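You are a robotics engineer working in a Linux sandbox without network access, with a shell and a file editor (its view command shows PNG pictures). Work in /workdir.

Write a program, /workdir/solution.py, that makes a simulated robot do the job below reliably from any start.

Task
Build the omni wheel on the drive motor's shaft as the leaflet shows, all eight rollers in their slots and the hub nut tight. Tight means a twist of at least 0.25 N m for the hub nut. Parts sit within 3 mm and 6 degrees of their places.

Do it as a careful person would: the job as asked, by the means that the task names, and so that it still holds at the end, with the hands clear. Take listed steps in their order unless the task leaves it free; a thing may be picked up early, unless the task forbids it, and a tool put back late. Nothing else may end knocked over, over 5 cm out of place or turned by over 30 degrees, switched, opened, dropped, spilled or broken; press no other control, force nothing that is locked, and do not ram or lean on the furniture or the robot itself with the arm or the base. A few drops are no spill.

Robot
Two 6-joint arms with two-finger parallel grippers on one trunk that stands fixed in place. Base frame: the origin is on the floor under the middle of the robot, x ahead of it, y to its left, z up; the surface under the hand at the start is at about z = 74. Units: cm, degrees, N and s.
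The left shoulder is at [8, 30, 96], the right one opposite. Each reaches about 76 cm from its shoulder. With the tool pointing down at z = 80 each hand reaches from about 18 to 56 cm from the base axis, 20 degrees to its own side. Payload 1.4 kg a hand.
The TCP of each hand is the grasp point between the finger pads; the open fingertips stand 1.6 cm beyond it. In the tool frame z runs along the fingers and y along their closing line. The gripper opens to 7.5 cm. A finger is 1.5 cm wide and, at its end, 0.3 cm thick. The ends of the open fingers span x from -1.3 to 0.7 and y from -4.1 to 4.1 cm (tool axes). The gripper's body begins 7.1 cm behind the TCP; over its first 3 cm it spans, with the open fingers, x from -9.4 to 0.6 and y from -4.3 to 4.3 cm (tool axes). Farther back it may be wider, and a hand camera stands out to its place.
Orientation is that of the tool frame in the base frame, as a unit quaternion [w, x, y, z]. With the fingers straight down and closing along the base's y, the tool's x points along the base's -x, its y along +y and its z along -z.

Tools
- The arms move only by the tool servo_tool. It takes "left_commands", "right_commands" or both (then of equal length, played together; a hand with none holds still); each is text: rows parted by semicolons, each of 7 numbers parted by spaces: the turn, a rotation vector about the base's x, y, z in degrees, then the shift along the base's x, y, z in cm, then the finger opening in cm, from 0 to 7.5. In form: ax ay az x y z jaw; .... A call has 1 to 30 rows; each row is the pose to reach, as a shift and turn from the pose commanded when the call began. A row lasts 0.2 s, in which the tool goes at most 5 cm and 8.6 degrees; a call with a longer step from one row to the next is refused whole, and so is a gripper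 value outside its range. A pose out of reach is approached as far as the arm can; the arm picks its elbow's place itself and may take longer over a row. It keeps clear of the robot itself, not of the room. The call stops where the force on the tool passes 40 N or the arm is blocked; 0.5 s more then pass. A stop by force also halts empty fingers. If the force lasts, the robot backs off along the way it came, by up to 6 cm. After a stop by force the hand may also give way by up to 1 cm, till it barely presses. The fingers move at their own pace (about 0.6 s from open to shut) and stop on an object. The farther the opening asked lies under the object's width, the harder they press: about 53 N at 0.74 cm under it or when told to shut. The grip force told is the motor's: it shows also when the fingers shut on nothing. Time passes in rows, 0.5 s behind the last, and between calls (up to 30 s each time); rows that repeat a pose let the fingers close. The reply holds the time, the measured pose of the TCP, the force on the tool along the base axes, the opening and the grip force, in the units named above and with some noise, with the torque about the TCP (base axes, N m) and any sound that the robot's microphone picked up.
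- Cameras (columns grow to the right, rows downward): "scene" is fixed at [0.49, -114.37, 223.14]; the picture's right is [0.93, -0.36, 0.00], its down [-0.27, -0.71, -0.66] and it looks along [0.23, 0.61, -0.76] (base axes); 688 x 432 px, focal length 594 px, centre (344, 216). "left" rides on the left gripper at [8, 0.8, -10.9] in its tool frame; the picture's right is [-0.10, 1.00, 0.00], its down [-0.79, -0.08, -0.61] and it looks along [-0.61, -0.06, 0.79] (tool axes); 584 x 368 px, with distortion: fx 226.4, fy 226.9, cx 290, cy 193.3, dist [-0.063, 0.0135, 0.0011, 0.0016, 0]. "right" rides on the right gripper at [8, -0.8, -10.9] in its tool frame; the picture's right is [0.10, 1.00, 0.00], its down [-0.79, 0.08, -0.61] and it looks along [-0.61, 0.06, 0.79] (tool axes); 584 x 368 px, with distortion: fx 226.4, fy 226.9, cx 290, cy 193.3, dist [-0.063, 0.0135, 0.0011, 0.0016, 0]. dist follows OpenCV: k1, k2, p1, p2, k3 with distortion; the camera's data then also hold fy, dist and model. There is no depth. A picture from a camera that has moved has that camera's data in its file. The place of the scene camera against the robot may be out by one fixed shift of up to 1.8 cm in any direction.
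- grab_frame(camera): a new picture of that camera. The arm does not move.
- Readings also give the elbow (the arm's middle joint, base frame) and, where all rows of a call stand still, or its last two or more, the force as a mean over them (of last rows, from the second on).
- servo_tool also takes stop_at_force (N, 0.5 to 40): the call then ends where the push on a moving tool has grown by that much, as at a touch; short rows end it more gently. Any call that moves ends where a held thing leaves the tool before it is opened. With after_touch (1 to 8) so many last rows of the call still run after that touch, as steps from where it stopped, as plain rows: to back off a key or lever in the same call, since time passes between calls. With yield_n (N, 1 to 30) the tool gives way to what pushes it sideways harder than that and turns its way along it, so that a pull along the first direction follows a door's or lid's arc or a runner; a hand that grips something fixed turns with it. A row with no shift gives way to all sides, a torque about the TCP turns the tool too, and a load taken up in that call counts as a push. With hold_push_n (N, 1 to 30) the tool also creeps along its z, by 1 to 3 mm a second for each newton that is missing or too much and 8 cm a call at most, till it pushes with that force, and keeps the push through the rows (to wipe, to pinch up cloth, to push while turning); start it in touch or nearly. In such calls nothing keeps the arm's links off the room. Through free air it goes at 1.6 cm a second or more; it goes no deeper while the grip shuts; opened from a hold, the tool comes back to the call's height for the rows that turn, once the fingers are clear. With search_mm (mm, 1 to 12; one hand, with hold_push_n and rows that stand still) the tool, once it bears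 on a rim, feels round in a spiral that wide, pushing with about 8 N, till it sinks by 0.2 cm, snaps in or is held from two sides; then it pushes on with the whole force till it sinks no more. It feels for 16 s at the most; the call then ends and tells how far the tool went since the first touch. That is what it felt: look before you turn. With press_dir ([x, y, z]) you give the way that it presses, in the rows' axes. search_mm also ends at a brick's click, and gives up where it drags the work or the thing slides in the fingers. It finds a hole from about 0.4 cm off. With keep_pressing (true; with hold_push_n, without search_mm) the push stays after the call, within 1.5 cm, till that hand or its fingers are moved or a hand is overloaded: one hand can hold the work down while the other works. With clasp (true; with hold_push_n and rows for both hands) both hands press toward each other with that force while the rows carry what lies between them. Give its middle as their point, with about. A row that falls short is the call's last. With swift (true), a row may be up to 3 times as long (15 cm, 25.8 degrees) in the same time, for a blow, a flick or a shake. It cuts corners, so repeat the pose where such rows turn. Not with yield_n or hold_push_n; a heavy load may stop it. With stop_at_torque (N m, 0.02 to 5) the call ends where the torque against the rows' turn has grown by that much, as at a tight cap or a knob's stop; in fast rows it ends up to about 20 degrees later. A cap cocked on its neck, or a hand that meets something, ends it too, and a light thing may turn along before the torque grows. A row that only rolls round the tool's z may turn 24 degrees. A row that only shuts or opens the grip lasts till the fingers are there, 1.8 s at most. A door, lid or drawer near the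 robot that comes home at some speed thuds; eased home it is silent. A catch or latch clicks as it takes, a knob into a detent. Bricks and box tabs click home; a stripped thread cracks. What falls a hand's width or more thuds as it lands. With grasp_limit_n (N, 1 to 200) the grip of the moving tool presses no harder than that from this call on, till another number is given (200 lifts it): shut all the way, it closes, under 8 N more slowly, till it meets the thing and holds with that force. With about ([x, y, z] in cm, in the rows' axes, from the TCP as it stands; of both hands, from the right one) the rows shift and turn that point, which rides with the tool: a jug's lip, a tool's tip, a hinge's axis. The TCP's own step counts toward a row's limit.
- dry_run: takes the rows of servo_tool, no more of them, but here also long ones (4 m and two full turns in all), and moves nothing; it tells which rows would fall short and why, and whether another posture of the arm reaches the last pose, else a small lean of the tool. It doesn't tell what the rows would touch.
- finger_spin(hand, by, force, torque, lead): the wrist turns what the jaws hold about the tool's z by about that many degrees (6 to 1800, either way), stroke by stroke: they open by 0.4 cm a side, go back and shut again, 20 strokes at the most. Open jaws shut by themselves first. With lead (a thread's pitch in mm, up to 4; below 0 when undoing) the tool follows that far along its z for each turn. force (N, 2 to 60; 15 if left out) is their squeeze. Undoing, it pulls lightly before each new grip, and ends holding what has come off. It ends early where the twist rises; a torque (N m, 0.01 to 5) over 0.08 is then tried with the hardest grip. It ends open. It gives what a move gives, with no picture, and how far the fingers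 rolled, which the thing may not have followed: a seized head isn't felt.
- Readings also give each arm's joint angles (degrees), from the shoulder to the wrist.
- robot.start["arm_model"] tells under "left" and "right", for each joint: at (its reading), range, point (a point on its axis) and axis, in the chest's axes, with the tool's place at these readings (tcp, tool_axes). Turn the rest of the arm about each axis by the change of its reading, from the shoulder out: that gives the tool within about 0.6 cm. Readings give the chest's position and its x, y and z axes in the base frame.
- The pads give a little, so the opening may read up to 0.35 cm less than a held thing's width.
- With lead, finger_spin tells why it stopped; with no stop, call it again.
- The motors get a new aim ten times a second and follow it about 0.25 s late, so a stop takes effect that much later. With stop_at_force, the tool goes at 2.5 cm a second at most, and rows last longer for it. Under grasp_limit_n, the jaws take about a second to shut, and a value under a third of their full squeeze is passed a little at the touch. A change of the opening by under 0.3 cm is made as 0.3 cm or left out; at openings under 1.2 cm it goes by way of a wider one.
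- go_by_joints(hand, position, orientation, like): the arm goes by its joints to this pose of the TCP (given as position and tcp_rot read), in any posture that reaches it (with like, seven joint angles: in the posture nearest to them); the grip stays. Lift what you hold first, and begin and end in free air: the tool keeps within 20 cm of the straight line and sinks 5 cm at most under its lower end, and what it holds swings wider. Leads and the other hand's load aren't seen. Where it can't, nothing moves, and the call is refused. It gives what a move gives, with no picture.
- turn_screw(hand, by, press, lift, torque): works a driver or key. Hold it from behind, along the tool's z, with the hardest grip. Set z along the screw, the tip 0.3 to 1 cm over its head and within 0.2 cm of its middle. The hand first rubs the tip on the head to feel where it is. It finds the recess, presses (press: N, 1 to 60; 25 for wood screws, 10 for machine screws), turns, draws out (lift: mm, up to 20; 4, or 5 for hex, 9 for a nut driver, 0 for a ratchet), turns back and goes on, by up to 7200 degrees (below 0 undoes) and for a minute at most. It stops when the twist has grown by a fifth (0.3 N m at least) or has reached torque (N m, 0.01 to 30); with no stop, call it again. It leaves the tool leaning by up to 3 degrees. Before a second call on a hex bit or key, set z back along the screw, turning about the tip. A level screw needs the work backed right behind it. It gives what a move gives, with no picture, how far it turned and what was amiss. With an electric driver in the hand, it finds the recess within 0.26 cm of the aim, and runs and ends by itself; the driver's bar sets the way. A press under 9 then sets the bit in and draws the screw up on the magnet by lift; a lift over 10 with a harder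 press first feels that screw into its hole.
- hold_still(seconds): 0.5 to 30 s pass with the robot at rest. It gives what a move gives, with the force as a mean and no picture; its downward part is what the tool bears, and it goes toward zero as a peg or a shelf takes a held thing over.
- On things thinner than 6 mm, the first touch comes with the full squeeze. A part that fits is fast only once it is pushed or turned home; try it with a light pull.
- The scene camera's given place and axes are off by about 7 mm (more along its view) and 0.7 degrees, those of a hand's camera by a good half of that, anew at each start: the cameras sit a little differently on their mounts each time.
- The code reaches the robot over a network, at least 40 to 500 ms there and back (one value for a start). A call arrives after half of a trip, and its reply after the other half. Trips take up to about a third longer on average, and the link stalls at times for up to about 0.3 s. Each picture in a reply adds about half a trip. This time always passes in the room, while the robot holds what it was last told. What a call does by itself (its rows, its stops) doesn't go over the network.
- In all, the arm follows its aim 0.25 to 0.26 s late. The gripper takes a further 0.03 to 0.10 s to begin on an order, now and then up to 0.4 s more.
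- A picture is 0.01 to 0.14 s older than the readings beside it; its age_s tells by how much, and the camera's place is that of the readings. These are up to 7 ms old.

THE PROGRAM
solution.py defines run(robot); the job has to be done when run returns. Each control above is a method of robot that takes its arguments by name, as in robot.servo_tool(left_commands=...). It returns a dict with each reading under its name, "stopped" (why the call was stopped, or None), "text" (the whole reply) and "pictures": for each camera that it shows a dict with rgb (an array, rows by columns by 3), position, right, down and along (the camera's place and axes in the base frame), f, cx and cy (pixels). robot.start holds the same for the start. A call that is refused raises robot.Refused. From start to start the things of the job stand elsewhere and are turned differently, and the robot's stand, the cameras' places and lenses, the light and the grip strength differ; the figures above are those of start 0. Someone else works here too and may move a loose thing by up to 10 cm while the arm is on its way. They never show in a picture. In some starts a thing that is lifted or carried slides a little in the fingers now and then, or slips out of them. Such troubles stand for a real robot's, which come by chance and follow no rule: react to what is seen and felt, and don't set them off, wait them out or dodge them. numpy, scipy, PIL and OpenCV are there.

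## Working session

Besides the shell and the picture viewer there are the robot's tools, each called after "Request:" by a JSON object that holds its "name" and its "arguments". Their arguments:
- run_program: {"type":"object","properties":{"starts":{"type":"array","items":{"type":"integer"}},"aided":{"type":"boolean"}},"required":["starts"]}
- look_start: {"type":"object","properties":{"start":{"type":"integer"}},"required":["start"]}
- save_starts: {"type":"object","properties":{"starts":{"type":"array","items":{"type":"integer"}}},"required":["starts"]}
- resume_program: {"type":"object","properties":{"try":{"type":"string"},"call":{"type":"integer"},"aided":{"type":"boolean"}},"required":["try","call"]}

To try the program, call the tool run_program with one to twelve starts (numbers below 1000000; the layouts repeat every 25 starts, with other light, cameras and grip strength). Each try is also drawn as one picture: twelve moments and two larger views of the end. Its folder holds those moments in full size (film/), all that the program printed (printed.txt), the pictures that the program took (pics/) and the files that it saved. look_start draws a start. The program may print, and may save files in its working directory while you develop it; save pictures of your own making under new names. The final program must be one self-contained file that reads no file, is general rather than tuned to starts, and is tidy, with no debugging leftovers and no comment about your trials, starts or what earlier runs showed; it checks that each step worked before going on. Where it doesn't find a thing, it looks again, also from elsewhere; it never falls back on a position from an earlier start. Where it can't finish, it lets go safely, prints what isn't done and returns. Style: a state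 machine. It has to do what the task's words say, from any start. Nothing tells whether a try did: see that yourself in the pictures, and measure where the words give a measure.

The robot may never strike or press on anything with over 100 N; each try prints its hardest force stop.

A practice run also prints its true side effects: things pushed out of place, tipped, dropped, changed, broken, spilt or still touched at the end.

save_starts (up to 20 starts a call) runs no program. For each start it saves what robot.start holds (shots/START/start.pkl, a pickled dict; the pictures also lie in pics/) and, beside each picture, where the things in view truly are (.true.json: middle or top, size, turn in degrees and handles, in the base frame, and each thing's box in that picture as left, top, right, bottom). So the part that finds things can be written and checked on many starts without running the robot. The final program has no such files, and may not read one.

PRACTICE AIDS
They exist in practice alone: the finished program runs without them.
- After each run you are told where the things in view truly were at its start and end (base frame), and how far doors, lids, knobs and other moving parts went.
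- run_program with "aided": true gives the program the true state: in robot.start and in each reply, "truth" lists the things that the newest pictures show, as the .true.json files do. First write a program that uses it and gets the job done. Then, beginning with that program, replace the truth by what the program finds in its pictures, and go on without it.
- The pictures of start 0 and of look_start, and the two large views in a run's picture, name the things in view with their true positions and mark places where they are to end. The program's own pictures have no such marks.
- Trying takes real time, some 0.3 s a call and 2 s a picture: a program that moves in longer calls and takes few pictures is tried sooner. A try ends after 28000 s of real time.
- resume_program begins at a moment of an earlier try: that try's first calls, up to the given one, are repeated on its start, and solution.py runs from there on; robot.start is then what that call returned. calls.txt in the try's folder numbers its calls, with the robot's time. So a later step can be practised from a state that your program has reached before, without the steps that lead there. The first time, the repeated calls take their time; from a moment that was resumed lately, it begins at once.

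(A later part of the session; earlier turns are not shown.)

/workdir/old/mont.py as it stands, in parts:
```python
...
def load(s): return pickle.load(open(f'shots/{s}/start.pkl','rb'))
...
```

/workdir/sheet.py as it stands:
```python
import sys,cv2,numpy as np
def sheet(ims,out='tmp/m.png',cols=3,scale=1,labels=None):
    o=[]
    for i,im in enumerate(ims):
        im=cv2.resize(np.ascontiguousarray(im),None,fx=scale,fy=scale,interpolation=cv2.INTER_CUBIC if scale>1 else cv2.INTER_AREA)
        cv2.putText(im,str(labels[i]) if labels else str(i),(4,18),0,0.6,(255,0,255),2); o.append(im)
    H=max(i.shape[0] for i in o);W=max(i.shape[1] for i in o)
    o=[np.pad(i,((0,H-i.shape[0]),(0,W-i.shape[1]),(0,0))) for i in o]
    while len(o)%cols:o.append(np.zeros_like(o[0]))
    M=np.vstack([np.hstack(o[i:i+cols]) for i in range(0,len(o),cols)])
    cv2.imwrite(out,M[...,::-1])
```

```bash
cd /workdir && sed -n 1,110p runs/024_start0/dev.txt
```

```text
SURVEY @0 t=0
  motor [49.28 -5.49 74.00] -0.4
  cradle [59.99 27.51 74.00] 112.0
  cradle [47.68 -35.48 74.00] 69.7
  slotted half [32.89 1.91 74.00] 31.9
  cover [39.72 -18.84 74.00] 83.1
  hub nut [56.04 -16.58 74.00] 13.8
 err [0.73 2.36 -1.73 2.41 -1.51 -1.68 0.27 -0.02 0.51 -0.10 -0.04 -0.64] [0.20 0.50 -0.25]
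 err [-0.09 1.97 0.23 -0.39 -1.73 4.64 -0.27 0.02 1.45 0.14 0.04 -0.16] [0.68 -0.15 -0.70]
CHOOSE @40 t=80
 job right slotted half [32.89 1.91 74.00] -> half cost 0.0 lean 15 roll 0
FETCH @40 t=80
   sweep 41 f[0.0, 0.7, 1.5] w6.01 tw0.00
   sweep 42 f[-1.1, -0.9, -0.5] w4.21 tw-0.02
   truth [33.3, 2.2, 75.4] yaw 32.0 tilt 0
   fit 43 slotted half q0.92 n277 e241 b0.05 [0.13 0.39 -0.19 -0.15 -0.29 0.36] 
   glide 44 f[0.7, 1.4, 1.7] w4.21 tw0.02
   truth [33.3, 2.2, 75.4] yaw 32.0 tilt 0
   fit 45 slotted half q0.95 n296 e258 b0.01 [0.02 0.05 0.37 -0.19 0.06 -0.02] 
   glide 46 f[-0.7, -0.1, 0.8] w4.21 tw0.04
   truth [33.3, 2.2, 75.4] yaw 32.0 tilt 0
   fit 47 slotted half q0.92 n300 e267 b-0.01 [0.20 0.04 -0.06 -0.06 -0.06 -0.02] 
   trim 48 f[-0.4, 0.0, 0.7] w4.21 tw0.02
   shut 49 f[-0.5, -0.5, 3.8] w2.52 tw0.08
   glide 50 f[0.1, -0.3, -2.0] w2.52 tw0.00
   truth [33.0, 1.8, 77.5] yaw 32.0 tilt 1
   fit 51 slotted half q0.93 n288 e222 b0.07 [0.03 -0.14 0.33 0.09 0.04 0.03] 
CARRY @51 t=109
   sweep 52 off[-0.19 -0.18 5.88] rot[-0.57 0.89 0.52] f[3.0, 1.7, -0.3] w2.52 tw0.00
   truth [49.4, -5.4, 88.9] yaw 0.0 tilt 1
   fit 53 slotted half q0.85 n285 e175 b-0.05 [-0.08 0.12 -0.04 -0.10 -0.07 0.00] 
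   fit 53 motor q0.78 n74 e62 b0.22 [0.07 -0.36 0.56 -0.18 0.23 0.14] 
   => seen off[-0.02 -0.46 5.74] rot[-0.72 1.37 -0.08] f[3.0, 1.7, -0.3] w2.52 tw0.00
   glide 54 off[-0.11 -0.13 5.04] rot[-0.20 0.73 -0.37] f[3.1, 2.0, 0.1] w2.52 tw0.00
   truth [49.2, -4.9, 88.2] yaw 0.0 tilt 0
   fit 55 slotted half q0.86 n287 e180 b-0.01 [-0.03 0.09 -0.05 -0.00 -0.00 -0.00] 
   fit 55 motor q0.80 n74 e63 b0.02 [-0.15 0.04 -0.46 0.10 -0.27 0.06] 
   => seen off[-0.23 0.10 4.97] rot[-0.08 0.78 0.05] f[3.1, 2.0, 0.1] w2.52 tw0.00
   glide 56 off[-0.08 0.15 5.22] rot[-0.08 0.21 0.07] f[1.5, 1.9, -0.8] w2.52 tw0.03
   trim 59 off[0.06 0.05 5.71] rot[-0.21 -0.14 -0.07] f[2.5, 1.5, -0.2] w2.52 tw0.03
   truth [49.4, -4.9, 88.9] yaw 0.0 tilt 1
   fit 60 slotted half q0.82 n279 e167 b-0.02 [0.01 -0.03 -0.01 0.00 0.00 0.00] 
   fit 60 motor q0.82 n75 e68 b0.11 [0.06 -0.20 -0.03 0.19 0.04 -0.04] 
   => seen off[-0.09 0.03 5.76] rot[-0.26 0.03 -0.05] f[2.5, 1.5, -0.2] w2.52 tw0.03
SEAT @60 t=122
   glide 61 off[-0.01 0.02 4.24] rot[4.07 -4.40 0.26] f[0.8, 1.0, -0.4] w2.52 tw-0.01
   truth [49.5, -4.9, 87.5] yaw 0.0 tilt 7
   fit 62 slotted half q0.86 n273 e177 b0.01 [-0.08 0.04 -0.02 -0.01 -0.00 -0.00] 
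   fit 62 motor q0.73 n94 e60 b-0.27 [-0.01 -0.33 -0.10 -0.25 -0.12 0.12] 
   => seen off[0.29 0.14 4.11] rot[4.00 -4.03 0.34] f[0.8, 1.0, -0.4] w2.52 tw-0.01
   glide 63 off[-0.14 -0.25 3.05] rot[3.31 -3.43 -0.13] f[1.2, 1.1, -0.1] w2.52 tw0.00
   trim 68 off[-0.07 -0.20 2.97] rot[3.38 -3.69 -0.35] f[0.1, -0.8, -0.8] w2.52 tw0.02
   truth [49.2, -5.3, 86.3] yaw -1.0 tilt 6
   fit 69 slotted half q0.86 n285 e183 b0.01 [0.11 -0.01 0.03 0.01 0.00 -0.01] 
   fit 69 motor q0.76 n88 e55 b-0.33 [0.03 -0.07 0.22 -0.06 0.00 0.02] 
   => seen off[0.02 -0.19 2.95] rot[3.45 -3.63 -0.55] f[0.1, -0.8, -0.8] w2.52 tw0.02
   bear 70 off[0.50 0.36 2.37] rot[2.65 -2.86 -0.23] f[-2.5, -1.4, 1.5] w2.52 tw0.02
   ENTER False
   relax 71 off[0.59 0.41 2.53] rot[2.66 -2.87 -0.23] f[1.0, 0.8, 0.8] w2.52 tw0.00
   glide 72 off[0.59 0.40 3.22] rot[2.66 -2.87 -0.23] f[0.8, -0.2, -1.3] w2.52 tw-0.01
   glide 73 off[-0.01 -0.11 3.03] rot[3.06 -3.59 -0.07] f[2.3, 2.2, -0.9] w2.52 tw-0.03
   truth [49.2, -5.2, 86.3] yaw 0.0 tilt 6
   fit 74 slotted half q0.86 n285 e186 b-0.02 [-0.05 -0.07 -0.04 0.00 -0.00 0.00] 
   fit 74 motor q0.74 n90 e50 b-0.32 [0.07 0.05 -0.03 0.03 -0.02 0.09] 
   => seen off[-0.05 -0.08 2.95] rot[2.94 -3.71 -0.07] f[2.3, 2.2, -0.9] w2.52 tw-0.03
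   bear 75 off[0.50 0.32 2.29] rot[2.54 -2.88 -0.09] f[-1.9, -1.9, 1.6] w2.52 tw0.03
   ENTER False
   relax 76 off[0.56 0.39 2.45] rot[2.71 -2.98 -0.06] f[1.4, 1.6, 1.7] w2.52 tw-0.01
   glide 77 off[0.36 0.28 2.82] rot[2.49 -2.61 -0.06] f[0.7, 0.6, -1.8] w2.52 tw-0.01
   glide 78 off[-0.07 0.13 3.05] rot[-3.57 -3.36 0.03] f[-2.8, -1.3, -0.8] w2.52 tw0.06
   truth [49.1, -4.9, 86.6] yaw 0.0 tilt 6
   fit 79 slotted half q0.82 n282 e166 b-0.03 [0.04 0.07 -0.05 0.00 -0.00 -0.01] 
   fit 79 motor q0.77 n85 e58 b-0.29 [0.01 0.03 0.03 0.02 0.09 -0.18] 
   => seen off[-0.09 0.04 3.23] rot[-3.54 -3.31 -0.04] f[-2.8, -1.3, -0.8] w2.52 tw0.06
   bear 80 off[0.02 -0.22 1.39] rot[-2.28 -1.17 -0.16] f[-0.9, 0.5, -0.4] w2.52 tw0.00
   ENTER True
   bear 81 off[-0.06 -0.14 -0.29] rot[-0.26 0.53 0.06] f[1.5, 0.9, 10.6] w2.52 tw-0.02
   truth [49.5, -5.0, 83.3] yaw 0.0 tilt 1
   fit 82 slotted half q0.91 n288 e184 b0.03 [-0.13 -0.09 -0.04 -0.00 0.00 0.01] 
   fit 82 motor q0.70 n94 e49 b-0.35 [-0.02 0.01 0.15 -0.14 -0.15 -0.26] 
   => seen off[0.08 0.00 -0.02] rot[-0.38 0.43 -0.13] f[1.5, 0.9, 10.6] w2.52 tw-0.02
   PRESS True
RELEASE @82 t=169
   relax 83 off[0.08 0.01 0.15] rot[-0.28 0.31 -0.12] f[-2.7, -0.4, -1.5] w2.52 tw0.02
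   let_go 84 f[-0.7, -0.3, -0.2] w3.82 tw0.02
   glide 85 f[0.1, -0.5, 0.2] w3.82 tw-0.06
   truth [49.5, -5.0, 83.2] yaw 0.0 tilt 0 off[0.00 0.00 0.00]
   fit 86 slotted half q0.92 n278 e199 b-0.01 [-0.03 1.08 -0.18 0.26 0.13 0.24] 
   fit 86 slotted half q0.91 n286 e198 b-0.01 [0.00 0.05 0.01 0.00 -0.00 -0.00] 
   seated half True [0.00 -0.00 -0.00]
CHOOSE @86 t=176
 job right roller [41.21 -33.09 76.13] -> roller 1 cost 1.3 lean 15 roll 0
FETCH @86 t=176
   sweep 87 f[0.0, -0.4, 1.4] w3.51 tw0.01
   truth [41.7, -32.3, 76.1] yaw -110.0 tilt 15
   fit 88 cradle q0.92 n250 e206 b-0.03 [-0.29 0.40 -0.10 -0.35 -0.19 0.16] 
   glide 89 f[0.0, 1.2, 0.4] w3.51 tw-0.02
   truth [41.7, -32.3, 76.1] yaw -110.0 tilt 15
   fit 90 cradle q0.94 n255 e219 b-0.06 [0.04 0.10 0.13 -0.06 -0.00 0.01] 
   glide 91 f[0.1, 0.1, 0.7] w3.51 tw0.02
   truth [41.7, -32.3, 76.1] yaw -110.0 tilt 15
   fit 92 cradle q0.93 n250 e219 b-0.13 [-0.00 0.12 0.06 -0.10 0.01 -0.01] 
   trim 93 f[0.3, -0.1, 0.3] w3.51 tw0.00
   shut 94 f[-0.4, 0.8, 1.2] w2.42 tw0.03
   glide 95 f[0.2, 0.7, -1.2] w2.42 tw0.02
   truth [41.6, -32.3, 78.8] yaw -110.0 tilt 14
   fit 96 roller q1.00 n25 e20 b-0.11 [-0.91 0.33 0.01 -0.01 -0.04 -0.03] 
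CARRY @96 t=201
   sweep 97 off[0.38 -0.32 4.96] rot[-1.69 -0.95 0.59] f[0.3, 0.0, 1.7] w2.42 tw0.04
   truth [55.4, -4.2, 87.8] yaw -89.0 tilt 25 off[0.80 0.10 5.15]
```

```bash
cd /workdir && sed -n 525,790p runs/024_start0/dev.txt | grep -v "^   fit" | cut -c1-150
```

```text
   sweep 324 off[-0.66 -0.21 3.17] rot[-0.44 1.15 0.54] f[0.1, 0.6, -0.4] w2.42 tw0.01
   truth [48.5, -10.6, 86.1] yaw 178.0 tilt 8 off[-0.80 0.37 3.45]
   => seen off[-0.63 0.36 3.29] rot[-0.29 1.22 0.77] f[0.1, 0.6, -0.4] w2.42 tw0.01
SEAT @325 t=652
   glide 326 off[0.14 -0.07 2.13] rot[-0.23 -6.66 -0.11] f[2.7, 1.1, -0.7] w2.42 tw-0.06
   truth [49.3, -11.2, 84.8] yaw 177.0 tilt 11 off[0.02 -0.20 2.15]
   => seen off[0.25 -0.23 1.95] rot[-0.23 -6.25 -0.16] f[2.7, 1.1, -0.7] w2.42 tw-0.06
   trim 329 off[0.10 -0.06 1.93] rot[-0.39 -6.61 0.03] f[2.8, 0.0, -1.0] w2.42 tw0.05
   truth [49.2, -11.1, 84.8] yaw 177.0 tilt 12 off[-0.09 -0.11 2.15]
   => seen off[0.15 -0.05 1.94] rot[-0.31 -6.93 0.05] f[2.8, 0.0, -1.0] w2.42 tw0.05
   bear 331 off[-0.39 -0.09 1.06] rot[0.07 -2.81 0.21] f[-2.9, -1.5, 2.4] w2.42 tw-0.01
   ENTER True
   bear 332 off[-0.24 -0.11 0.85] rot[0.28 0.12 -0.01] f[-2.6, -1.9, 6.7] w2.42 tw0.00
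   truth [48.8, -11.1, 84.0] yaw 177.0 tilt 8 off[-0.70 -0.10 1.25]
   => seen off[-0.53 -0.03 1.33] rot[-1.64 0.89 -2.59] f[-2.6, -1.9, 6.7] w2.42 tw0.00
   PRESS False
   relax 334 off[-0.44 0.01 1.52] rot[-1.60 0.79 -2.59] f[-0.4, 0.3, 3.2] w2.42 tw-0.03
   glide 335 off[-0.58 -0.03 1.87] rot[-1.70 1.02 -2.59] f[-0.6, -0.4, -1.6] w2.42 tw0.02
   glide 336 off[0.15 -0.05 2.05] rot[-0.59 -7.07 0.06] f[2.1, 0.7, -0.7] w2.42 tw-0.01
   truth [49.5, -11.2, 84.4] yaw 180.0 tilt 11 off[0.00 -0.20 1.75]
   => seen off[0.19 -0.17 1.59] rot[1.13 -7.87 0.15] f[2.1, 0.7, -0.7] w2.42 tw-0.01
   glide 338 off[0.10 -0.10 1.81] rot[-0.60 -6.97 -0.23] f[-2.8, -1.1, 0.1] w2.42 tw0.00
   trim 339 off[0.06 -0.02 1.77] rot[-0.64 -6.87 -0.12] f[-2.3, -1.4, -1.2] w2.42 tw0.02
   truth [49.3, -11.1, 84.7] yaw 180.0 tilt 12 off[-0.20 -0.10 2.05]
   => seen off[-0.03 -0.05 1.92] rot[-0.54 -7.39 -0.39] f[-2.3, -1.4, -1.2] w2.42 tw0.02
   bear 341 off[-0.42 -0.06 1.16] rot[-0.03 -2.92 0.15] f[-2.6, -2.1, 2.7] w2.42 tw-0.01
   ENTER False
   relax 342 off[-0.35 -0.03 1.30] rot[0.01 -3.01 0.15] f[0.4, -0.6, 0.8] w2.42 tw0.00
   glide 343 off[-0.40 -0.03 2.03] rot[0.15 -3.17 0.17] f[0.7, 0.4, -2.0] w2.42 tw0.02
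   glide 344 off[-0.19 -0.05 1.94] rot[0.18 6.84 0.13] f[-2.9, 0.0, -0.7] w2.42 tw-0.04
   truth [49.2, -11.0, 84.9] yaw -180.0 tilt 10 off[-0.30 0.00 2.25]
   => seen off[-0.16 0.01 2.04] rot[-0.10 6.93 0.40] f[-2.9, 0.0, -0.7] w2.42 tw-0.04
   bear 346 off[0.15 -0.13 0.65] rot[-0.44 3.54 -0.39] f[2.5, 1.8, -0.6] w2.42 tw0.03
   ENTER True
   bear 347 off[-0.11 -0.05 -0.07] rot[-0.16 0.17 -0.06] f[2.7, 0.4, 1.9] w2.42 tw-0.01
   truth [49.3, -11.0, 82.6] yaw 180.0 tilt 8 off[-0.10 -0.00 -0.05]
   => seen off[0.15 0.00 -0.18] rot[-0.64 1.33 0.70] f[2.7, 0.4, 1.9] w2.42 tw-0.01
   PRESS True
RELEASE @348 t=698
   relax 349 off[0.16 0.01 -0.19] rot[-0.62 1.27 0.71] f[-0.7, -0.1, 0.5] w2.42 tw0.02
   let_go 350 f[-0.1, -0.8, -0.7] w3.12 tw-0.02
   glide 351 f[0.0, -0.2, -0.5] w3.12 tw-0.01
   truth [49.3, -11.0, 82.6] yaw 179.0 tilt 15 off[-0.10 -0.00 -0.05]
   seated roller 7 True [0.01 0.01 -0.08]
CHOOSE @352 t=704
 job right roller [44.80 -35.02 76.11] -> roller 8 cost 0.0 lean 15 roll 0
FETCH @352 t=704
   sweep 353 f[-0.9, 0.0, 0.5] w3.64 tw0.00
   truth [45.7, -33.9, 76.1] yaw -110.0 tilt 15
   glide 355 f[0.5, 0.7, 1.2] w3.64 tw-0.05
   truth [45.7, -33.9, 76.1] yaw -110.0 tilt 15
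   glide 357 f[0.7, 0.2, 0.9] w3.64 tw-0.02
   truth [45.7, -33.9, 76.1] yaw -110.0 tilt 15
   trim 358 f[0.7, 0.2, 0.9] w3.64 tw-0.02
   shut 359 f[0.6, 0.8, 3.7] w2.42 tw-0.02
   glide 360 f[0.2, 0.6, -1.1] w2.42 tw-0.02
   truth [45.7, -34.0, 78.5] yaw -110.0 tilt 16
CARRY @361 t=720
   sweep 362 off[0.18 0.07 4.19] rot[-0.14 -1.04 0.88] f[1.5, 0.1, 0.4] w2.42 tw0.03
   truth [53.4, -8.9, 87.1] yaw -135.0 tilt 13 off[0.10 0.49 4.45]
   => seen off[0.32 0.48 4.27] rot[0.33 -0.71 1.27] f[1.5, 0.1, 0.4] w2.42 tw0.03
SEAT @363 t=724
   glide 364 off[0.04 0.05 1.79] rot[0.47 -6.66 0.01] f[2.6, 1.0, -1.1] w2.42 tw0.03
   truth [53.7, -9.6, 84.5] yaw -137.0 tilt 15 off[-0.17 -0.23 1.85]
   => seen off[0.07 -0.20 1.67] rot[0.62 -6.74 -0.26] f[2.6, 1.0, -1.1] w2.42 tw0.03
   glide 366 off[-0.03 0.04 1.88] rot[-0.04 -6.86 -0.17] f[2.5, 0.1, -0.4] w2.42 tw0.00
   trim 371 off[0.18 0.02 1.91] rot[-0.28 -7.40 -0.09] f[1.1, 0.3, -1.4] w2.42 tw-0.02
   truth [53.6, -9.4, 84.7] yaw -136.0 tilt 16 off[-0.11 -0.01 2.05]
   => seen off[0.10 0.00 1.91] rot[-0.30 -7.13 0.16] f[1.1, 0.3, -1.4] w2.42 tw-0.02
   bear 373 off[-0.35 -0.08 1.08] rot[-0.20 -3.02 -0.27] f[-3.1, -2.2, 1.6] w2.42 tw0.02
   ENTER False
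   relax 374 off[-0.30 -0.10 1.20] rot[-0.20 -3.01 -0.27] f[0.1, 0.9, 1.4] w2.42 tw-0.01
   glide 375 off[-0.37 -0.06 1.86] rot[-0.11 -2.81 -0.29] f[0.4, -0.4, -1.6] w2.42 tw0.03
   glide 376 off[0.09 0.04 1.85] rot[0.09 -6.75 -0.02] f[2.7, 1.5, -0.7] w2.42 tw-0.01
   truth [53.6, -9.3, 84.7] yaw -137.0 tilt 16 off[-0.14 0.06 2.05]
   => seen off[0.06 0.08 1.83] rot[0.11 -7.25 -1.42] f[2.7, 1.5, -0.7] w2.42 tw-0.01
   bear 378 off[-0.40 -0.11 1.13] rot[-0.39 -3.24 -0.21] f[-2.7, -0.7, 1.2] w2.42 tw0.04
   ENTER False
   relax 379 off[-0.33 -0.14 1.24] rot[-0.40 -3.23 -0.17] f[0.7, 0.4, 0.9] w2.42 tw0.00
   glide 380 off[-0.22 -0.19 2.20] rot[-0.59 -3.64 -0.16] f[-0.1, -0.5, -0.8] w2.42 tw-0.03
   glide 381 off[0.08 0.09 1.92] rot[-0.22 -6.80 0.20] f[2.1, 1.8, -0.1] w2.42 tw0.03
   truth [53.6, -9.3, 84.8] yaw -135.0 tilt 16 off[-0.14 0.06 2.15]
   => seen off[0.12 0.07 1.97] rot[-0.32 -6.22 0.85] f[2.1, 1.8, -0.1] w2.42 tw0.03
   bear 383 off[-0.29 -0.16 1.14] rot[-0.54 -3.13 -0.31] f[-3.2, -1.9, 0.0] w2.42 tw0.01
   ENTER False
   relax 384 off[-0.25 -0.18 1.36] rot[-0.54 -3.12 -0.31] f[2.0, 0.3, 1.5] w2.42 tw0.02
   glide 385 off[-0.23 -0.19 1.97] rot[-0.49 -3.00 -0.31] f[0.9, 0.7, -0.7] w2.42 tw0.00
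   glide 386 off[0.01 0.01 1.93] rot[0.08 -6.61 -0.11] f[2.9, 1.0, -0.8] w2.42 tw0.00
   truth [53.6, -9.4, 84.7] yaw -136.0 tilt 15 off[-0.11 -0.01 2.05]
   => seen off[0.09 0.00 1.94] rot[0.24 -6.72 0.51] f[2.9, 1.0, -0.8] w2.42 tw0.00
   bear 388 off[-0.21 -0.16 1.16] rot[-0.35 -3.22 -0.19] f[-2.8, -0.9, 0.5] w2.42 tw0.00
   ENTER False
   relax 389 off[-0.15 -0.19 1.30] rot[-0.39 -3.32 -0.19] f[1.3, -1.0, 1.0] w2.42 tw0.02
   glide 390 off[-0.12 -0.20 1.99] rot[-0.44 -3.43 -0.19] f[2.3, 0.2, -1.2] w2.42 tw0.00
   glide 391 off[0.10 -0.02 1.98] rot[0.05 -7.01 0.04] f[3.4, 1.6, -0.8] w2.42 tw-0.02
   truth [53.6, -9.4, 84.7] yaw -136.0 tilt 16 off[-0.11 -0.01 2.05]
   => seen off[0.15 -0.01 1.94] rot[0.05 -6.98 0.48] f[3.4, 1.6, -0.8] w2.42 tw-0.02
   bear 393 off[-0.35 -0.12 1.12] rot[-0.03 -3.17 -0.18] f[-3.2, -1.3, 1.4] w2.42 tw-0.01
   ENTER False
   relax 394 off[-0.29 -0.14 1.32] rot[-0.07 -3.27 -0.18] f[1.4, 0.6, 1.3] w2.42 tw-0.02
   glide 395 off[-0.27 -0.15 2.03] rot[-0.12 -3.37 -0.17] f[0.6, 0.0, -1.1] w2.42 tw0.00
   glide 396 off[0.15 0.19 1.92] rot[0.02 -6.98 0.28] f[2.8, 0.2, 0.4] w2.42 tw0.00
   truth [53.5, -9.3, 84.7] yaw -137.0 tilt 16 off[-0.11 0.13 2.05]
   => seen off[0.06 0.18 1.92] rot[-0.12 -7.14 -0.29] f[2.8, 0.2, 0.4] w2.42 tw0.00
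   trim 400 off[0.14 -0.02 1.84] rot[-0.11 -7.60 -0.45] f[2.7, 1.3, -0.5] w2.42 tw0.01
   truth [53.7, -9.3, 84.7] yaw -137.0 tilt 16 off[0.03 -0.01 2.05]
   => seen off[0.17 -0.00 1.85] rot[-0.09 -7.28 -0.25] f[2.7, 1.3, -0.5] w2.42 tw0.01
   bear 402 off[-0.39 -0.06 1.11] rot[-0.06 -2.90 -0.39] f[-3.4, -0.5, 1.6] w2.42 tw0.01
   ENTER False
   relax 403 off[-0.32 -0.10 1.26] rot[-0.09 -2.89 -0.29] f[1.1, 0.5, 1.4] w2.42 tw0.01
   glide 404 off[-0.34 -0.08 1.96] rot[0.04 -2.70 -0.28] f[0.3, 0.2, -1.3] w2.42 tw0.00
** SETBACK 404 the roller does not go into its seat
RECOVER @404 t=814
   relax 405 off[-0.40 -0.05 1.88] rot[0.09 -2.58 -0.23] f[0.4, -0.1, -0.4] w2.42 tw0.00
   glide 406 off[-0.44 -0.04 4.27] rot[0.22 -2.28 -0.24] f[0.2, -0.1, -0.7] w2.42 tw0.02
PUT_DOWN @406 t=817
   truth [53.1, -9.9, 87.1] yaw -137.0 tilt 13 off[-0.92 -0.01 4.45]
   sweep 408 f[0.2, 0.3, 0.2] w2.42 tw0.00
   truth [36.3, 0.7, 77.4] yaw -179.0 tilt 16
   bear 410 f[-1.7, 0.5, 9.0] w2.42 tw0.04
   relax 411 f[-0.1, 0.7, 2.3] w2.42 tw-0.02
   let_go 412 f[0.9, 0.2, 0.2] w3.64 tw0.02
   glide 413 f[-0.7, 0.5, -0.2] w3.64 tw-0.01
   truth [36.1, 0.3, 75.3] yaw -179.0 tilt 11
CHOOSE @414 t=832
 job right roller [35.77 -0.11 75.33] -> roller 8 cost 2.0 lean 15 roll 0
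FETCH @414 t=832
   sweep 415 f[0.4, -0.7, 2.1] w3.64 tw0.03
   truth [36.1, 0.3, 75.3] yaw -179.0 tilt 11
   glide 417 f[0.4, 0.6, 1.6] w3.64 tw-0.02
   truth [36.1, 0.3, 75.3] yaw -179.0 tilt 11
   glide 419 f[-0.7, 0.5, 2.8] w3.64 tw0.04
   truth [36.1, 0.3, 75.3] yaw -179.0 tilt 11
   trim 426 f[-0.5, 0.9, 3.7] w3.64 tw0.01
   shut 427 f[0.4, 1.1, 2.5] w2.42 tw0.00
   glide 428 f[0.3, 0.5, -1.5] w2.42 tw-0.01
   truth [35.9, 0.5, 77.6] yaw -180.0 tilt 15
CARRY @429 t=853
   sweep 430 off[-0.01 -0.26 3.68] rot[-0.41 -0.26 -0.94] f[3.3, 1.1, 0.0] w2.42 tw-0.04
   truth [53.6, -10.0, 86.6] yaw -137.0 tilt 16 off[-0.86 -0.41 3.95]
   => seen off[-0.64 -0.44 3.73] rot[-0.49 -0.23 -3.72] f[3.3, 1.1, 0.0] w2.42 tw-0.04
SEAT @431 t=858
   glide 432 off[0.06 -0.03 1.89] rot[-0.31 -6.80 0.26] f[2.7, 1.4, -0.7] w2.42 tw-0.04
   truth [53.7, -8.9, 84.6] yaw -133.0 tilt 17 off[0.01 0.27 1.95]
   => seen off[0.27 0.26 1.79] rot[-0.07 -6.47 0.63] f[2.7, 1.4, -0.7] w2.42 tw-0.04
   trim 435 off[0.08 -0.03 1.94] rot[-0.13 -6.54 0.27] f[2.1, 1.0, -0.6] w2.42 tw-0.04
   truth [53.8, -9.3, 84.8] yaw -133.0 tilt 17 off[-0.21 -0.08 2.15]
   => seen off[0.05 -0.03 1.97] rot[-0.17 -6.56 0.32] f[2.1, 1.0, -0.6] w2.42 tw-0.04
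   bear 438 off[-0.44 -0.07 1.01] rot[-0.21 -2.41 -0.23] f[-2.6, -1.2, 1.7] w2.42 tw-0.01
   ENTER True
   bear 439 off[-0.32 -0.06 0.76] rot[-0.09 0.27 -0.25] f[-3.5, -2.2, 5.1] w2.42 tw0.03
   truth [53.6, -9.6, 83.9] yaw -134.0 tilt 15 off[-0.35 -0.15 1.15]
   => seen off[-0.17 -0.10 1.20] rot[-2.22 0.90 1.59] f[-3.5, -2.2, 5.1] w2.42 tw0.03
   PRESS False
   relax 441 off[-0.10 -0.12 1.38] rot[-2.26 0.81 1.59] f[-0.8, 0.3, 2.6] w2.42 tw0.00
   glide 442 off[0.05 -0.15 2.22] rot[-2.45 0.38 1.60] f[0.9, 0.7, -0.9] w2.42 tw-0.01
   glide 443 off[0.06 0.07 1.95] rot[-0.12 -6.77 0.40] f[2.3, 0.5, -1.2] w2.42 tw0.03
   truth [53.6, -9.3, 84.4] yaw -135.0 tilt 15 off[-0.14 0.06 1.75]
   => seen off[0.15 0.02 1.52] rot[2.00 -7.28 0.46] f[2.3, 0.5, -1.2] w2.42 tw0.03
   glide 445 off[0.15 0.08 1.92] rot[-0.20 -7.02 -0.17] f[2.3, 1.2, 0.5] w2.42 tw0.00
   trim 445 off[0.15 0.08 1.92] rot[-0.20 -7.02 -0.17] f[2.3, 1.2, 0.5] w2.42 tw0.00
   truth [53.6, -9.3, 84.7] yaw -136.0 tilt 17 off[-0.14 0.06 2.05]
   => seen off[0.11 0.05 1.90] rot[-0.22 -6.91 -0.07] f[2.3, 1.2, 0.5] w2.42 tw0.00
   bear 447 off[-0.48 -0.01 1.03] rot[0.14 -2.99 -0.44] f[-3.4, -0.7, 1.6] w2.42 tw0.00
   ENTER True
   bear 448 off[-0.28 -0.02 0.77] rot[-0.06 0.30 -0.08] f[-3.4, -1.6, 4.4] w2.42 tw0.02
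   truth [53.4, -9.7, 83.9] yaw -136.0 tilt 15 off[-0.57 -0.08 1.15]
   => seen off[-0.31 0.02 1.21] rot[-2.45 0.43 -0.07] f[-3.4, -1.6, 4.4] w2.42 tw0.02
   PRESS False
   relax 450 off[-0.24 -0.00 1.40] rot[-2.50 0.33 -0.07] f[0.0, 0.0, 1.6] w2.42 tw-0.02
   glide 451 off[-0.40 0.08 1.78] rot[-2.32 0.75 -0.08] f[1.2, 0.4, -1.3] w2.42 tw0.02
   glide 452 off[-0.28 0.04 2.07] rot[0.31 7.07 -0.18] f[-4.0, -1.4, -0.3] w2.42 tw-0.02
   truth [53.3, -9.7, 84.7] yaw -135.0 tilt 14 off[-0.64 -0.01 2.05]
   => seen off[-0.44 0.03 1.89] rot[2.33 6.65 -0.14] f[-4.0, -1.4, -0.3] w2.42 tw-0.02
   glide 454 off[-0.10 0.09 1.85] rot[0.16 7.23 0.32] f[1.4, 0.7, 0.1] w2.42 tw0.02
   trim 454 off[-0.10 0.09 1.85] rot[0.16 7.23 0.32] f[1.4, 0.7, 0.1] w2.42 tw0.02
   truth [53.4, -9.4, 84.6] yaw -135.0 tilt 16 off[-0.35 0.13 1.95]
   => seen off[-0.20 0.10 1.80] rot[0.27 7.21 0.18] f[1.4, 0.7, 0.1] w2.42 tw0.02
   bear 456 off[0.40 0.02 1.23] rot[-0.13 2.44 0.31] f[4.2, 1.2, 1.0] w2.42 tw0.02
   ENTER False
   relax 457 off[0.38 0.03 1.22] rot[-0.14 2.42 0.31] f[1.9, 1.7, 0.9] w2.42 tw0.03
   glide 458 off[0.33 0.05 1.89] rot[-0.05 2.63 0.31] f[-1.7, 0.7, -0.3] w2.42 tw0.01
   glide 459 off[-0.20 0.01 2.01] rot[0.03 6.94 0.02] f[-2.9, -1.2, -1.2] w2.42 tw0.02
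   truth [53.5, -9.5, 84.9] yaw -135.0 tilt 16 off[-0.35 -0.01 2.25]
   => seen off[-0.18 -0.01 2.07] rot[0.02 6.84 -0.34] f[-2.9, -1.2, -1.2] w2.42 tw0.02
   bear 461 off[0.04 0.07 0.51] rot[0.32 3.76 0.34] f[3.5, 0.2, 0.7] w2.42 tw-0.03
   ENTER True
   bear 462 off[-0.19 0.08 -0.20] rot[0.23 0.47 -0.04] f[2.7, 1.6, 0.5] w2.42 tw0.03
   truth [53.7, -9.3, 82.5] yaw -135.0 tilt 14 off[-0.07 -0.01 -0.25]
   => seen off[0.15 0.05 -0.23] rot[-1.48 1.39 0.42] f[2.7, 1.6, 0.5] w2.42 tw0.03
   PRESS True
RELEASE @463 t=921
   relax 464 off[0.23 0.02 -0.12] rot[-1.55 1.21 0.42] f[-1.6, -1.4, -0.1] w2.42 tw0.01
   let_go 465 f[-0.1, 0.4, -0.3] w3.12 tw0.00
   glide 466 f[1.0, 0.8, 0.0] w3.12 tw-0.02
   truth [53.7, -9.2, 82.6] yaw -135.0 tilt 15 off[0.00 0.06 -0.05]
```

```bash
cd /workdir && sed -n 588,676p runs/024_start0/dev.txt | grep -E "fit|=> seen|truth" | cut -c1-130; for s in 1 2; do echo; grep -B6 "PRESS True" runs/024_start$s/dev.txt | grep -E "truth|=> seen" | cut -c1-100; done
```

```text
   truth [45.7, -33.9, 76.1] yaw -110.0 tilt 15
   fit 354 cradle q0.97 n171 e182 b-0.04 [0.15 -0.02 0.31 0.03 0.30 0.07] 
   truth [45.7, -33.9, 76.1] yaw -110.0 tilt 15
   fit 356 cradle q0.96 n187 e193 b-0.06 [-0.08 0.11 -0.18 -0.09 -0.22 0.01] 
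   truth [45.7, -33.9, 76.1] yaw -110.0 tilt 15
   fit 358 cradle q0.97 n189 e202 b-0.20 [0.20 -0.08 -0.00 -0.07 0.02 0.02] 
   truth [45.7, -34.0, 78.5] yaw -110.0 tilt 16
   fit 361 roller q1.00 n26 e22 b-0.15 [-1.09 0.39 -0.02 0.01 0.02 -0.04] 
   truth [53.4, -8.9, 87.1] yaw -135.0 tilt 13 off[0.10 0.49 4.45]
   fit 363 roller q0.85 n25 e17 b-0.09 [-0.17 0.30 0.00 -0.07 -0.01 -0.04] 
   fit 363 slotted half q0.88 n384 e212 b-0.06 [-0.28 -0.26 -0.40 0.17 -0.40 -0.16] 
   => seen off[0.32 0.48 4.27] rot[0.33 -0.71 1.27] f[1.5, 0.1, 0.4] w2.42 tw0.03
   truth [53.7, -9.6, 84.5] yaw -137.0 tilt 15 off[-0.17 -0.23 1.85]
   fit 365 roller q1.00 n25 e21 b-0.09 [0.21 -0.23 -0.01 0.02 0.03 -0.02] 
   fit 365 slotted half q0.80 n336 e164 b-0.05 [0.03 -0.30 0.26 -0.18 0.17 0.08] 
   => seen off[0.07 -0.20 1.67] rot[0.62 -6.74 -0.26] f[2.6, 1.0, -1.1] w2.42 tw0.03
   truth [53.6, -9.4, 84.7] yaw -136.0 tilt 16 off[-0.11 -0.01 2.05]
   fit 372 roller q0.99 n27 e21 b-0.04 [-0.12 0.04 0.17 0.00 0.01 -0.00] 
   fit 372 slotted half q0.81 n338 e175 b-0.03 [0.10 -0.13 -0.07 0.06 0.09 0.00] 
   => seen off[0.10 0.00 1.91] rot[-0.30 -7.13 0.16] f[1.1, 0.3, -1.4] w2.42 tw-0.02
   truth [53.6, -9.3, 84.7] yaw -137.0 tilt 16 off[-0.14 0.06 2.05]
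   fit 377 roller q1.00 n25 e21 b-0.08 [0.17 -0.09 -0.26 0.01 0.01 -0.01] 
   fit 377 slotted half q0.80 n342 e166 b-0.00 [-0.26 0.20 1.14 -0.04 -0.09 -0.00] 
   => seen off[0.06 0.08 1.83] rot[0.11 -7.25 -1.42] f[2.7, 1.5, -0.7] w2.42 tw-0.01
   truth [53.6, -9.3, 84.8] yaw -135.0 tilt 16 off[-0.14 0.06 2.15]
   fit 382 roller q0.99 n26 e20 b0.02 [-0.50 0.46 0.08 -0.01 -0.01 0.01] 
   fit 382 slotted half q0.82 n337 e181 b-0.02 [0.01 0.15 -0.56 -0.02 0.02 -0.03] 
   => seen off[0.12 0.07 1.97] rot[-0.32 -6.22 0.85] f[2.1, 1.8, -0.1] w2.42 tw0.03
   truth [53.6, -9.4, 84.7] yaw -136.0 tilt 15 off[-0.11 -0.01 2.05]
   fit 387 roller q1.00 n25 e21 b-0.04 [0.13 -0.13 -0.06 -0.01 -0.01 0.01] 
   fit 387 slotted half q0.78 n337 e166 b0.05 [-0.03 -0.13 -0.69 -0.01 -0.01 -0.02] 
   => seen off[0.09 0.00 1.94] rot[0.24 -6.72 0.51] f[2.9, 1.0, -0.8] w2.42 tw0.00
   truth [53.6, -9.4, 84.7] yaw -136.0 tilt 16 off[-0.11 -0.01 2.05]
   fit 392 roller q1.00 n27 e22 b-0.05 [-0.08 -0.01 0.19 -0.00 -0.00 0.00] 
   fit 392 slotted half q0.81 n338 e173 b0.04 [-0.04 -0.02 -0.25 -0.01 -0.02 0.04] 
   => seen off[0.15 -0.01 1.94] rot[0.05 -6.98 0.48] f[3.4, 1.6, -0.8] w2.42 tw-0.02
   truth [53.5, -9.3, 84.7] yaw -137.0 tilt 16 off[-0.11 0.13 2.05]
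   fit 397 roller q0.96 n27 e20 b-0.06 [0.12 -0.20 0.13 -0.01 -0.01 0.01] 
   fit 397 slotted half q0.82 n341 e175 b-0.02 [0.08 -0.00 0.70 0.00 0.02 0.02] 
   => seen off[0.06 0.18 1.92] rot[-0.12 -7.14 -0.29] f[2.8, 0.2, 0.4] w2.42 tw0.00
   truth [53.7, -9.3, 84.7] yaw -137.0 tilt 16 off[0.03 -0.01 2.05]
   fit 401 roller q1.00 n27 e20 b-0.06 [-0.22 0.19 0.08 0.01 0.02 -0.01] 
   fit 401 slotted half q0.81 n341 e172 b-0.03 [-0.00 -0.04 -0.13 0.01 -0.01 -0.02] 
   => seen off[0.17 -0.00 1.85] rot[-0.09 -7.28 -0.25] f[2.7, 1.3, -0.5] w2.42 tw0.01

   truth [44.5, 15.0, 83.3] yaw -90.0 tilt 2
   => seen off[-0.26 -0.10 0.38] rot[0.49 -0.46 0.19] f[-0.5, -0.3, 5.6] w2.52 tw0.01
   truth [50.5, 15.1, 82.5] yaw 90.0 tilt 21 off[0.10 0.00 -0.25]
   => seen off[-0.03 0.01 -0.11] rot[-1.39 -0.43 0.28] f[-2.0, 0.1, 0.8] w2.44 tw0.01
   truth [48.5, 19.5, 82.6] yaw 138.0 tilt 21 off[0.14 -0.02 -0.05]
   => seen off[-0.05 -0.04 -0.09] rot[-0.80 -0.32 0.12] f[-1.1, 0.4, 1.6] w2.44 tw-0.06
   truth [44.2, 21.0, 82.6] yaw -177.0 tilt 19 off[0.09 -0.01 -0.05]
   => seen off[-0.04 -0.03 -0.09] rot[-0.32 -0.11 0.11] f[-1.5, -0.7, 2.2] w2.42 tw0.02
   => seen off[-0.01 -0.02 0.25] rot[-2.62 -0.01 1.73] f[-0.7, 0.6, 8.2] w2.44 tw-0.21
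   truth [40.2, 19.2, 82.8] yaw -133.0 tilt 26 off[-0.03 -0.01 0.05]
   => seen off[-0.03 -0.02 0.25] rot[0.41 0.56 1.71] f[0.7, -0.3, 4.1] w2.44 tw-0.13
   => seen off[-0.48 -0.02 0.55] rot[-1.22 -18.24 0.43] f[-1.8, -1.7, 0.5] w2.44 tw-0.04
   truth [48.7, 10.7, 82.7] yaw -134.0 tilt 13 off[-0.07 -0.01 -0.05]
   => seen off[0.20 0.01 -0.04] rot[-0.68 4.67 1.64] f[3.6, 3.6, 0.5] w2.44 tw-0.42
   => seen off[0.08 -0.25 0.45] rot[-1.18 -0.01 1.24] f[-0.5, -1.5, 3.8] w2.42 tw-0.02
   truth [38.6, 15.2, 82.9] yaw 88.0 tilt 16 off[0.01 0.10 0.15]
   => seen off[0.08 0.08 0.22] rot[0.66 0.39 -0.29] f[-4.0, -0.9, 4.9] w2.42 tw0.07
   => seen off[-0.42 0.01 0.11] rot[-2.26 -0.48 0.93] f[-3.3, -2.1, 1.9] w2.44 tw0.03
   truth [48.8, 10.8, 82.6] yaw -135.0 tilt 3 off[-0.03 -0.01 -0.15]
   => seen off[-0.28 -0.01 0.10] rot[-0.04 0.10 0.97] f[-2.8, -1.7, 2.2] w2.44 tw-0.05
   truth [40.4, 10.6, 82.6] yaw -44.0 tilt 15 off[0.00 -0.01 -0.05]
   => seen off[-0.19 0.03 -0.26] rot[-0.33 -1.53 -1.30] f[2.0, 2.6, 2.0] w2.44 tw-0.03
   => seen off[0.20 -0.15 0.40] rot[-1.77 0.71 2.13] f[-2.2, -2.3, 2.7] w2.44 tw-0.02
   truth [44.4, 9.0, 82.8] yaw -179.0 tilt 1 off[-0.10 0.00 0.05]
   => seen off[0.20 0.10 0.08] rot[0.26 -0.79 1.91] f[4.2, 1.0, 2.5] w2.44 tw-0.09
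   truth [44.5, 15.0, 83.9] yaw 0.0 tilt 0 off[0.00 0.00 0.05]
   => seen off[0.03 -0.02 0.04] rot[0.58 0.15 0.03] f[-1.5, -1.0, 6.5] w5.06 tw0.00
   truth [44.5, 15.0, 86.4] yaw 43.0 tilt 0 off[0.00 0.00 0.79]
   => seen off[-0.07 -0.04 0.77] rot[0.47 -0.22 -1.32] f[-2.5, -3.5, 1.3] w4.56 tw0.02

   truth [44.5, 15.0, 83.3] yaw 90.0 tilt 1
   => seen off[-0.09 -0.08 0.18] rot[0.08 -0.29 0.23] f[-0.2, 0.9, 6.3] w2.53 tw-0.03
   => seen off[0.03 -0.22 0.54] rot[-1.18 -0.47 -2.18] f[-1.4, -0.6, 2.6] w2.43 tw-0.02
   truth [40.4, 10.6, 82.5] yaw -42.0 tilt 7 off[0.00 -0.01 -0.25]
   => seen off[0.04 0.01 -0.10] rot[-1.21 -0.99 1.42] f[-1.1, -1.6, 6.2] w2.43 tw-0.25
   truth [48.6, 10.7, 82.5] yaw -135.0 tilt 1 off[-0.04 0.06 -0.25]
   => seen off[-0.02 -0.01 -0.05] rot[-1.52 0.26 0.87] f[-2.1, -1.5, 1.7] w2.43 tw-0.02
   => seen off[-0.36 0.01 -0.20] rot[0.44 0.51 -0.86] f[-1.9, 1.0, 1.4] w2.40 tw0.18
   truth [38.5, 14.6, 82.6] yaw -88.0 tilt 8 off[0.09 -0.01 -0.05]
   => seen off[-0.30 -0.01 -0.20] rot[0.71 0.11 -0.29] f[-3.0, 2.8, 3.1] w2.40 tw-0.01
   => seen off[0.10 0.06 0.27] rot[-1.42 -0.00 2.25] f[-2.6, -1.9, 2.3] w2.43 tw-0.03
   truth [44.6, 9.0, 82.8] yaw -178.0 tilt 3 off[-0.00 -0.00 0.05]
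   => seen off[0.14 0.03 0.14] rot[0.48 -0.52 1.26] f[1.1, 1.9, 0.9] w2.43 tw-0.06
   truth [50.5, 15.2, 82.6] yaw 91.0 tilt 19 off[0.10 -0.00 -0.15]
   => seen off[-0.01 0.01 -0.09] rot[-1.40 -0.46 -0.59] f[-3.6, 0.8, 0.2] w2.43 tw0.02
   truth [48.5, 19.5, 82.6] yaw 137.0 tilt 22 off[0.04 -0.02 -0.05]
   => seen off[-0.03 0.01 -0.11] rot[-0.76 -0.25 -0.78] f[-1.4, 0.4, 0.9] w2.43 tw-0.02
   truth [44.2, 21.0, 82.7] yaw -177.0 tilt 21 off[-0.01 -0.01 0.05]
   => seen off[-0.05 0.04 -0.12] rot[-0.51 0.24 0.05] f[-1.4, -0.2, 1.9] w2.43 tw-0.01
   truth [40.1, 19.0, 82.6] yaw -132.0 tilt 22 off[0.08 0.05 -0.05]
   => seen off[0.09 0.01 -0.01] rot[-0.67 -1.26 0.48] f[0.0, -0.4, 3.7] w2.43 tw-0.05
```

```bash
cd /workdir && cat dbg.py tmp/o.py; grep -B6 "PRESS True" runs/024_start0/dev.txt | grep -E "truth|=> seen" | cut -c1-100; grep -h " err " runs/024_start*/dev.txt
```

```text
from omni import *
import omni,pickle,json,time
from sheet import sheet
np.set_printoptions(precision=2,suppress=True,linewidth=200)
def draw(view,fits=(),scale=2,alpha=1.3):
    im=cv2.resize(cv2.convertScaleAbs(view.rgb,alpha=alpha),None,fx=scale,fy=scale,interpolation=cv2.INTER_CUBIC)
    for f in fits:
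        if not hasattr(f,'points') or len(f.points)<8: continue
        for u,s in zip(view.project(carry(f.pose,f.points)),f.signed):
            cv2.circle(im,tuple(int(round(x*8)) for x in (u+.5)*scale-.5),6,(255,0,0) if s else (0,255,0),-1,cv2.LINE_AA,3)
    return im
def truth(s):
    tr={}
    for c in('scene','left','right'):
        for t in json.load(open(f'/workdir/shots/{s%25}/pics/000_{c}.true.json'))['things']: tr[(t['name'],round(t['centre'][0]),round(t['centre'][1]))]=t
    return list(tr.values())
class Replay:
    """feeds logged replies back"""
        s.C=pickle.load(open(path,'rb')); s.start=s.C[0][2]; s.n=0; s.Refused=RuntimeError
    def __getattr__(s,name):
        def call(**kw):
            s.n+=1
            while s.C[s.n][0]!=name: s.n+=1
            return s.C[s.n][2]
        return call
def logged_views(path,upto=41):
    """survey views of a run, calibrated"""
    C=pickle.load(open(path,'rb'))
    class R: start=C[0][2]
    b=Builder(R); views=[]; last=None
    for n,(name,kw,out) in enumerate(C[:upto+1]):
        if name=='servo_tool': last=out
        if name=='grab_frame':
            a=b.arms[kw['camera']=='right']; a.take_readings(last)
            class G:
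                def grab_frame(camera): return out
            a.robot=G; views.append(a.snap()); views[-1].n=n
            if len(views) in(4,8): a.calibrate_camera(views[-4:])
    return b,views
import sys,glob; sys.path.insert(0,'/workdir')
import cv2
from sheet import sheet
ims=[];labels=[]
for a in sys.argv[1:]:
    if '_' in a: run='/workdir/runs/'+a; continue
    ims.append(cv2.imread('%s/v%04d.jpg'%(run,int(a)))[...,::-1][:,200:1000]); labels.append(run[-9:]+' '+a)
sheet(ims,out='/workdir/tmp/m.png',cols=2 if len(ims)<5 else 3,scale=1 if len(ims)<3 else .75 if len(ims)<5 else .62,labels=labels)
   truth [49.5, -5.0, 83.3] yaw 0.0 tilt 1
   => seen off[0.08 0.00 -0.02] rot[-0.38 0.43 -0.13] f[1.5, 0.9, 10.6] w2.52 tw-0.02
   truth [55.5, -5.2, 82.8] yaw -90.0 tilt 23 off[-0.10 -0.00 0.05]
   => seen off[0.15 -0.02 0.03] rot[-0.86 -0.28 1.03] f[-2.2, -0.9, 0.5] w2.42 tw-0.04
   truth [53.7, -0.7, 82.5] yaw -45.0 tilt 28 off[0.07 -0.01 -0.25]
   => seen off[-0.14 0.00 -0.14] rot[-1.54 -0.81 -0.56] f[-2.3, 1.5, 0.4] w2.42 tw0.05
   => seen off[-0.11 -0.34 0.50] rot[-0.37 0.04 -0.08] f[2.7, -0.3, 3.0] w2.42 tw-0.01
   truth [49.4, 1.0, 82.9] yaw 2.0 tilt 6 off[-0.00 -0.00 0.15]
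   => seen off[-0.15 0.01 0.14] rot[0.60 -0.02 1.09] f[0.6, 1.4, 3.3] w2.42 tw-0.08
   => seen off[0.15 -0.28 0.39] rot[-1.83 -0.49 0.28] f[-2.2, 1.9, 2.8] w2.44 tw-0.01
   truth [43.5, -4.9, 82.6] yaw -90.0 tilt 20 off[0.00 -0.00 -0.15]
   => seen off[0.33 0.05 -0.21] rot[0.14 2.70 -0.00] f[1.7, -2.2, 0.9] w2.44 tw-0.06
   truth [45.2, -0.8, 82.5] yaw 45.0 tilt 13 off[0.07 -0.01 -0.25]
   => seen off[-0.09 0.00 -0.14] rot[-2.29 -0.40 -0.61] f[-1.4, 2.0, 3.1] w2.42 tw0.02
   => seen off[0.16 0.12 0.29] rot[0.73 -0.13 -0.57] f[-1.9, -3.0, 4.7] w2.42 tw0.09
   truth [45.0, -9.0, 82.7] yaw 132.0 tilt 10 off[-0.04 -0.02 0.05]
   => seen off[0.17 -0.03 -0.20] rot[0.26 -0.61 0.05] f[2.7, -2.3, 3.5] w2.42 tw-0.04
   truth [49.3, -11.0, 82.6] yaw 180.0 tilt 8 off[-0.10 -0.00 -0.05]
   => seen off[0.15 0.00 -0.18] rot[-0.64 1.33 0.70] f[2.7, 0.4, 1.9] w2.42 tw-0.01
   truth [53.7, -9.3, 82.5] yaw -135.0 tilt 14 off[-0.07 -0.01 -0.25]
   => seen off[0.15 0.05 -0.23] rot[-1.48 1.39 0.42] f[2.7, 1.6, 0.5] w2.42 tw0.03
   truth [49.5, -5.1, 83.9] yaw 91.0 tilt 0 off[-0.00 -0.10 0.05]
   => seen off[-0.03 -0.01 0.07] rot[-0.20 0.23 0.27] f[1.8, -0.2, 10.6] w5.07 tw-0.06
   truth [49.5, -5.0, 86.4] yaw 49.0 tilt 0 off[-0.00 0.00 0.79]
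   => seen off[-0.08 0.01 0.78] rot[-0.02 -0.15 -0.03] f[-1.6, -2.4, 1.7] w4.55 tw0.04
 err [0.73 2.36 -1.73 2.41 -1.51 -1.68 0.27 -0.02 0.51 -0.10 -0.04 -0.64] [0.20 0.50 -0.25]
 err [-0.09 1.97 0.23 -0.39 -1.73 4.64 -0.27 0.02 1.45 0.14 0.04 -0.16] [0.68 -0.15 -0.70]
 err [-1.06 0.88 0.02 -1.43 0.81 -1.88 0.39 -0.06 0.61 -0.00 -0.06 -0.18] [0.54 -0.52 0.21]
 err [-1.02 2.28 -0.27 -0.30 -1.35 2.14 -0.39 0.06 1.35 0.01 0.04 -0.18] [-0.15 -0.23 0.16]
 err [-0.44 1.15 -0.40 -0.45 0.36 -1.07 0.29 0.08 0.59 0.02 0.04 -0.16] [-0.07 0.69 0.35]
 err [-1.04 1.44 0.29 -1.54 1.72 2.26 -0.29 -0.08 0.63 0.06 -0.02 -0.51] [0.40 0.51 0.69]
```

```bash
cd /workdir && cat > tmp/z.py <<'E'
import sys; sys.path.insert(0,'/workdir')
import cv2,pickle,numpy as np
from sheet import sheet
run='/workdir/runs/'+sys.argv[1]; C=pickle.load(open(run+'/calls.pkl','rb')); ims=[]
for a in sys.argv[2:]:
    n=int(a); ov=cv2.imread('%s/v%04d.jpg'%(run,n))[...,::-1]
    p=list(C[n][2]['pictures'].values())[0]['rgb']
    raw=cv2.resize(cv2.convertScaleAbs(p,alpha=2.0),None,fx=2,fy=2,interpolation=cv2.INTER_CUBIC)
    for im in(raw,ov): ims.append(cv2.resize(im[280:520,460:740],None,fx=2,fy=2,interpolation=cv2.INTER_CUBIC))
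sheet(ims,out='/workdir/tmp/m.png',cols=2,scale=1)
E
python3 tmp/z.py 024_start0 361 348
```

```text
(no output)
```

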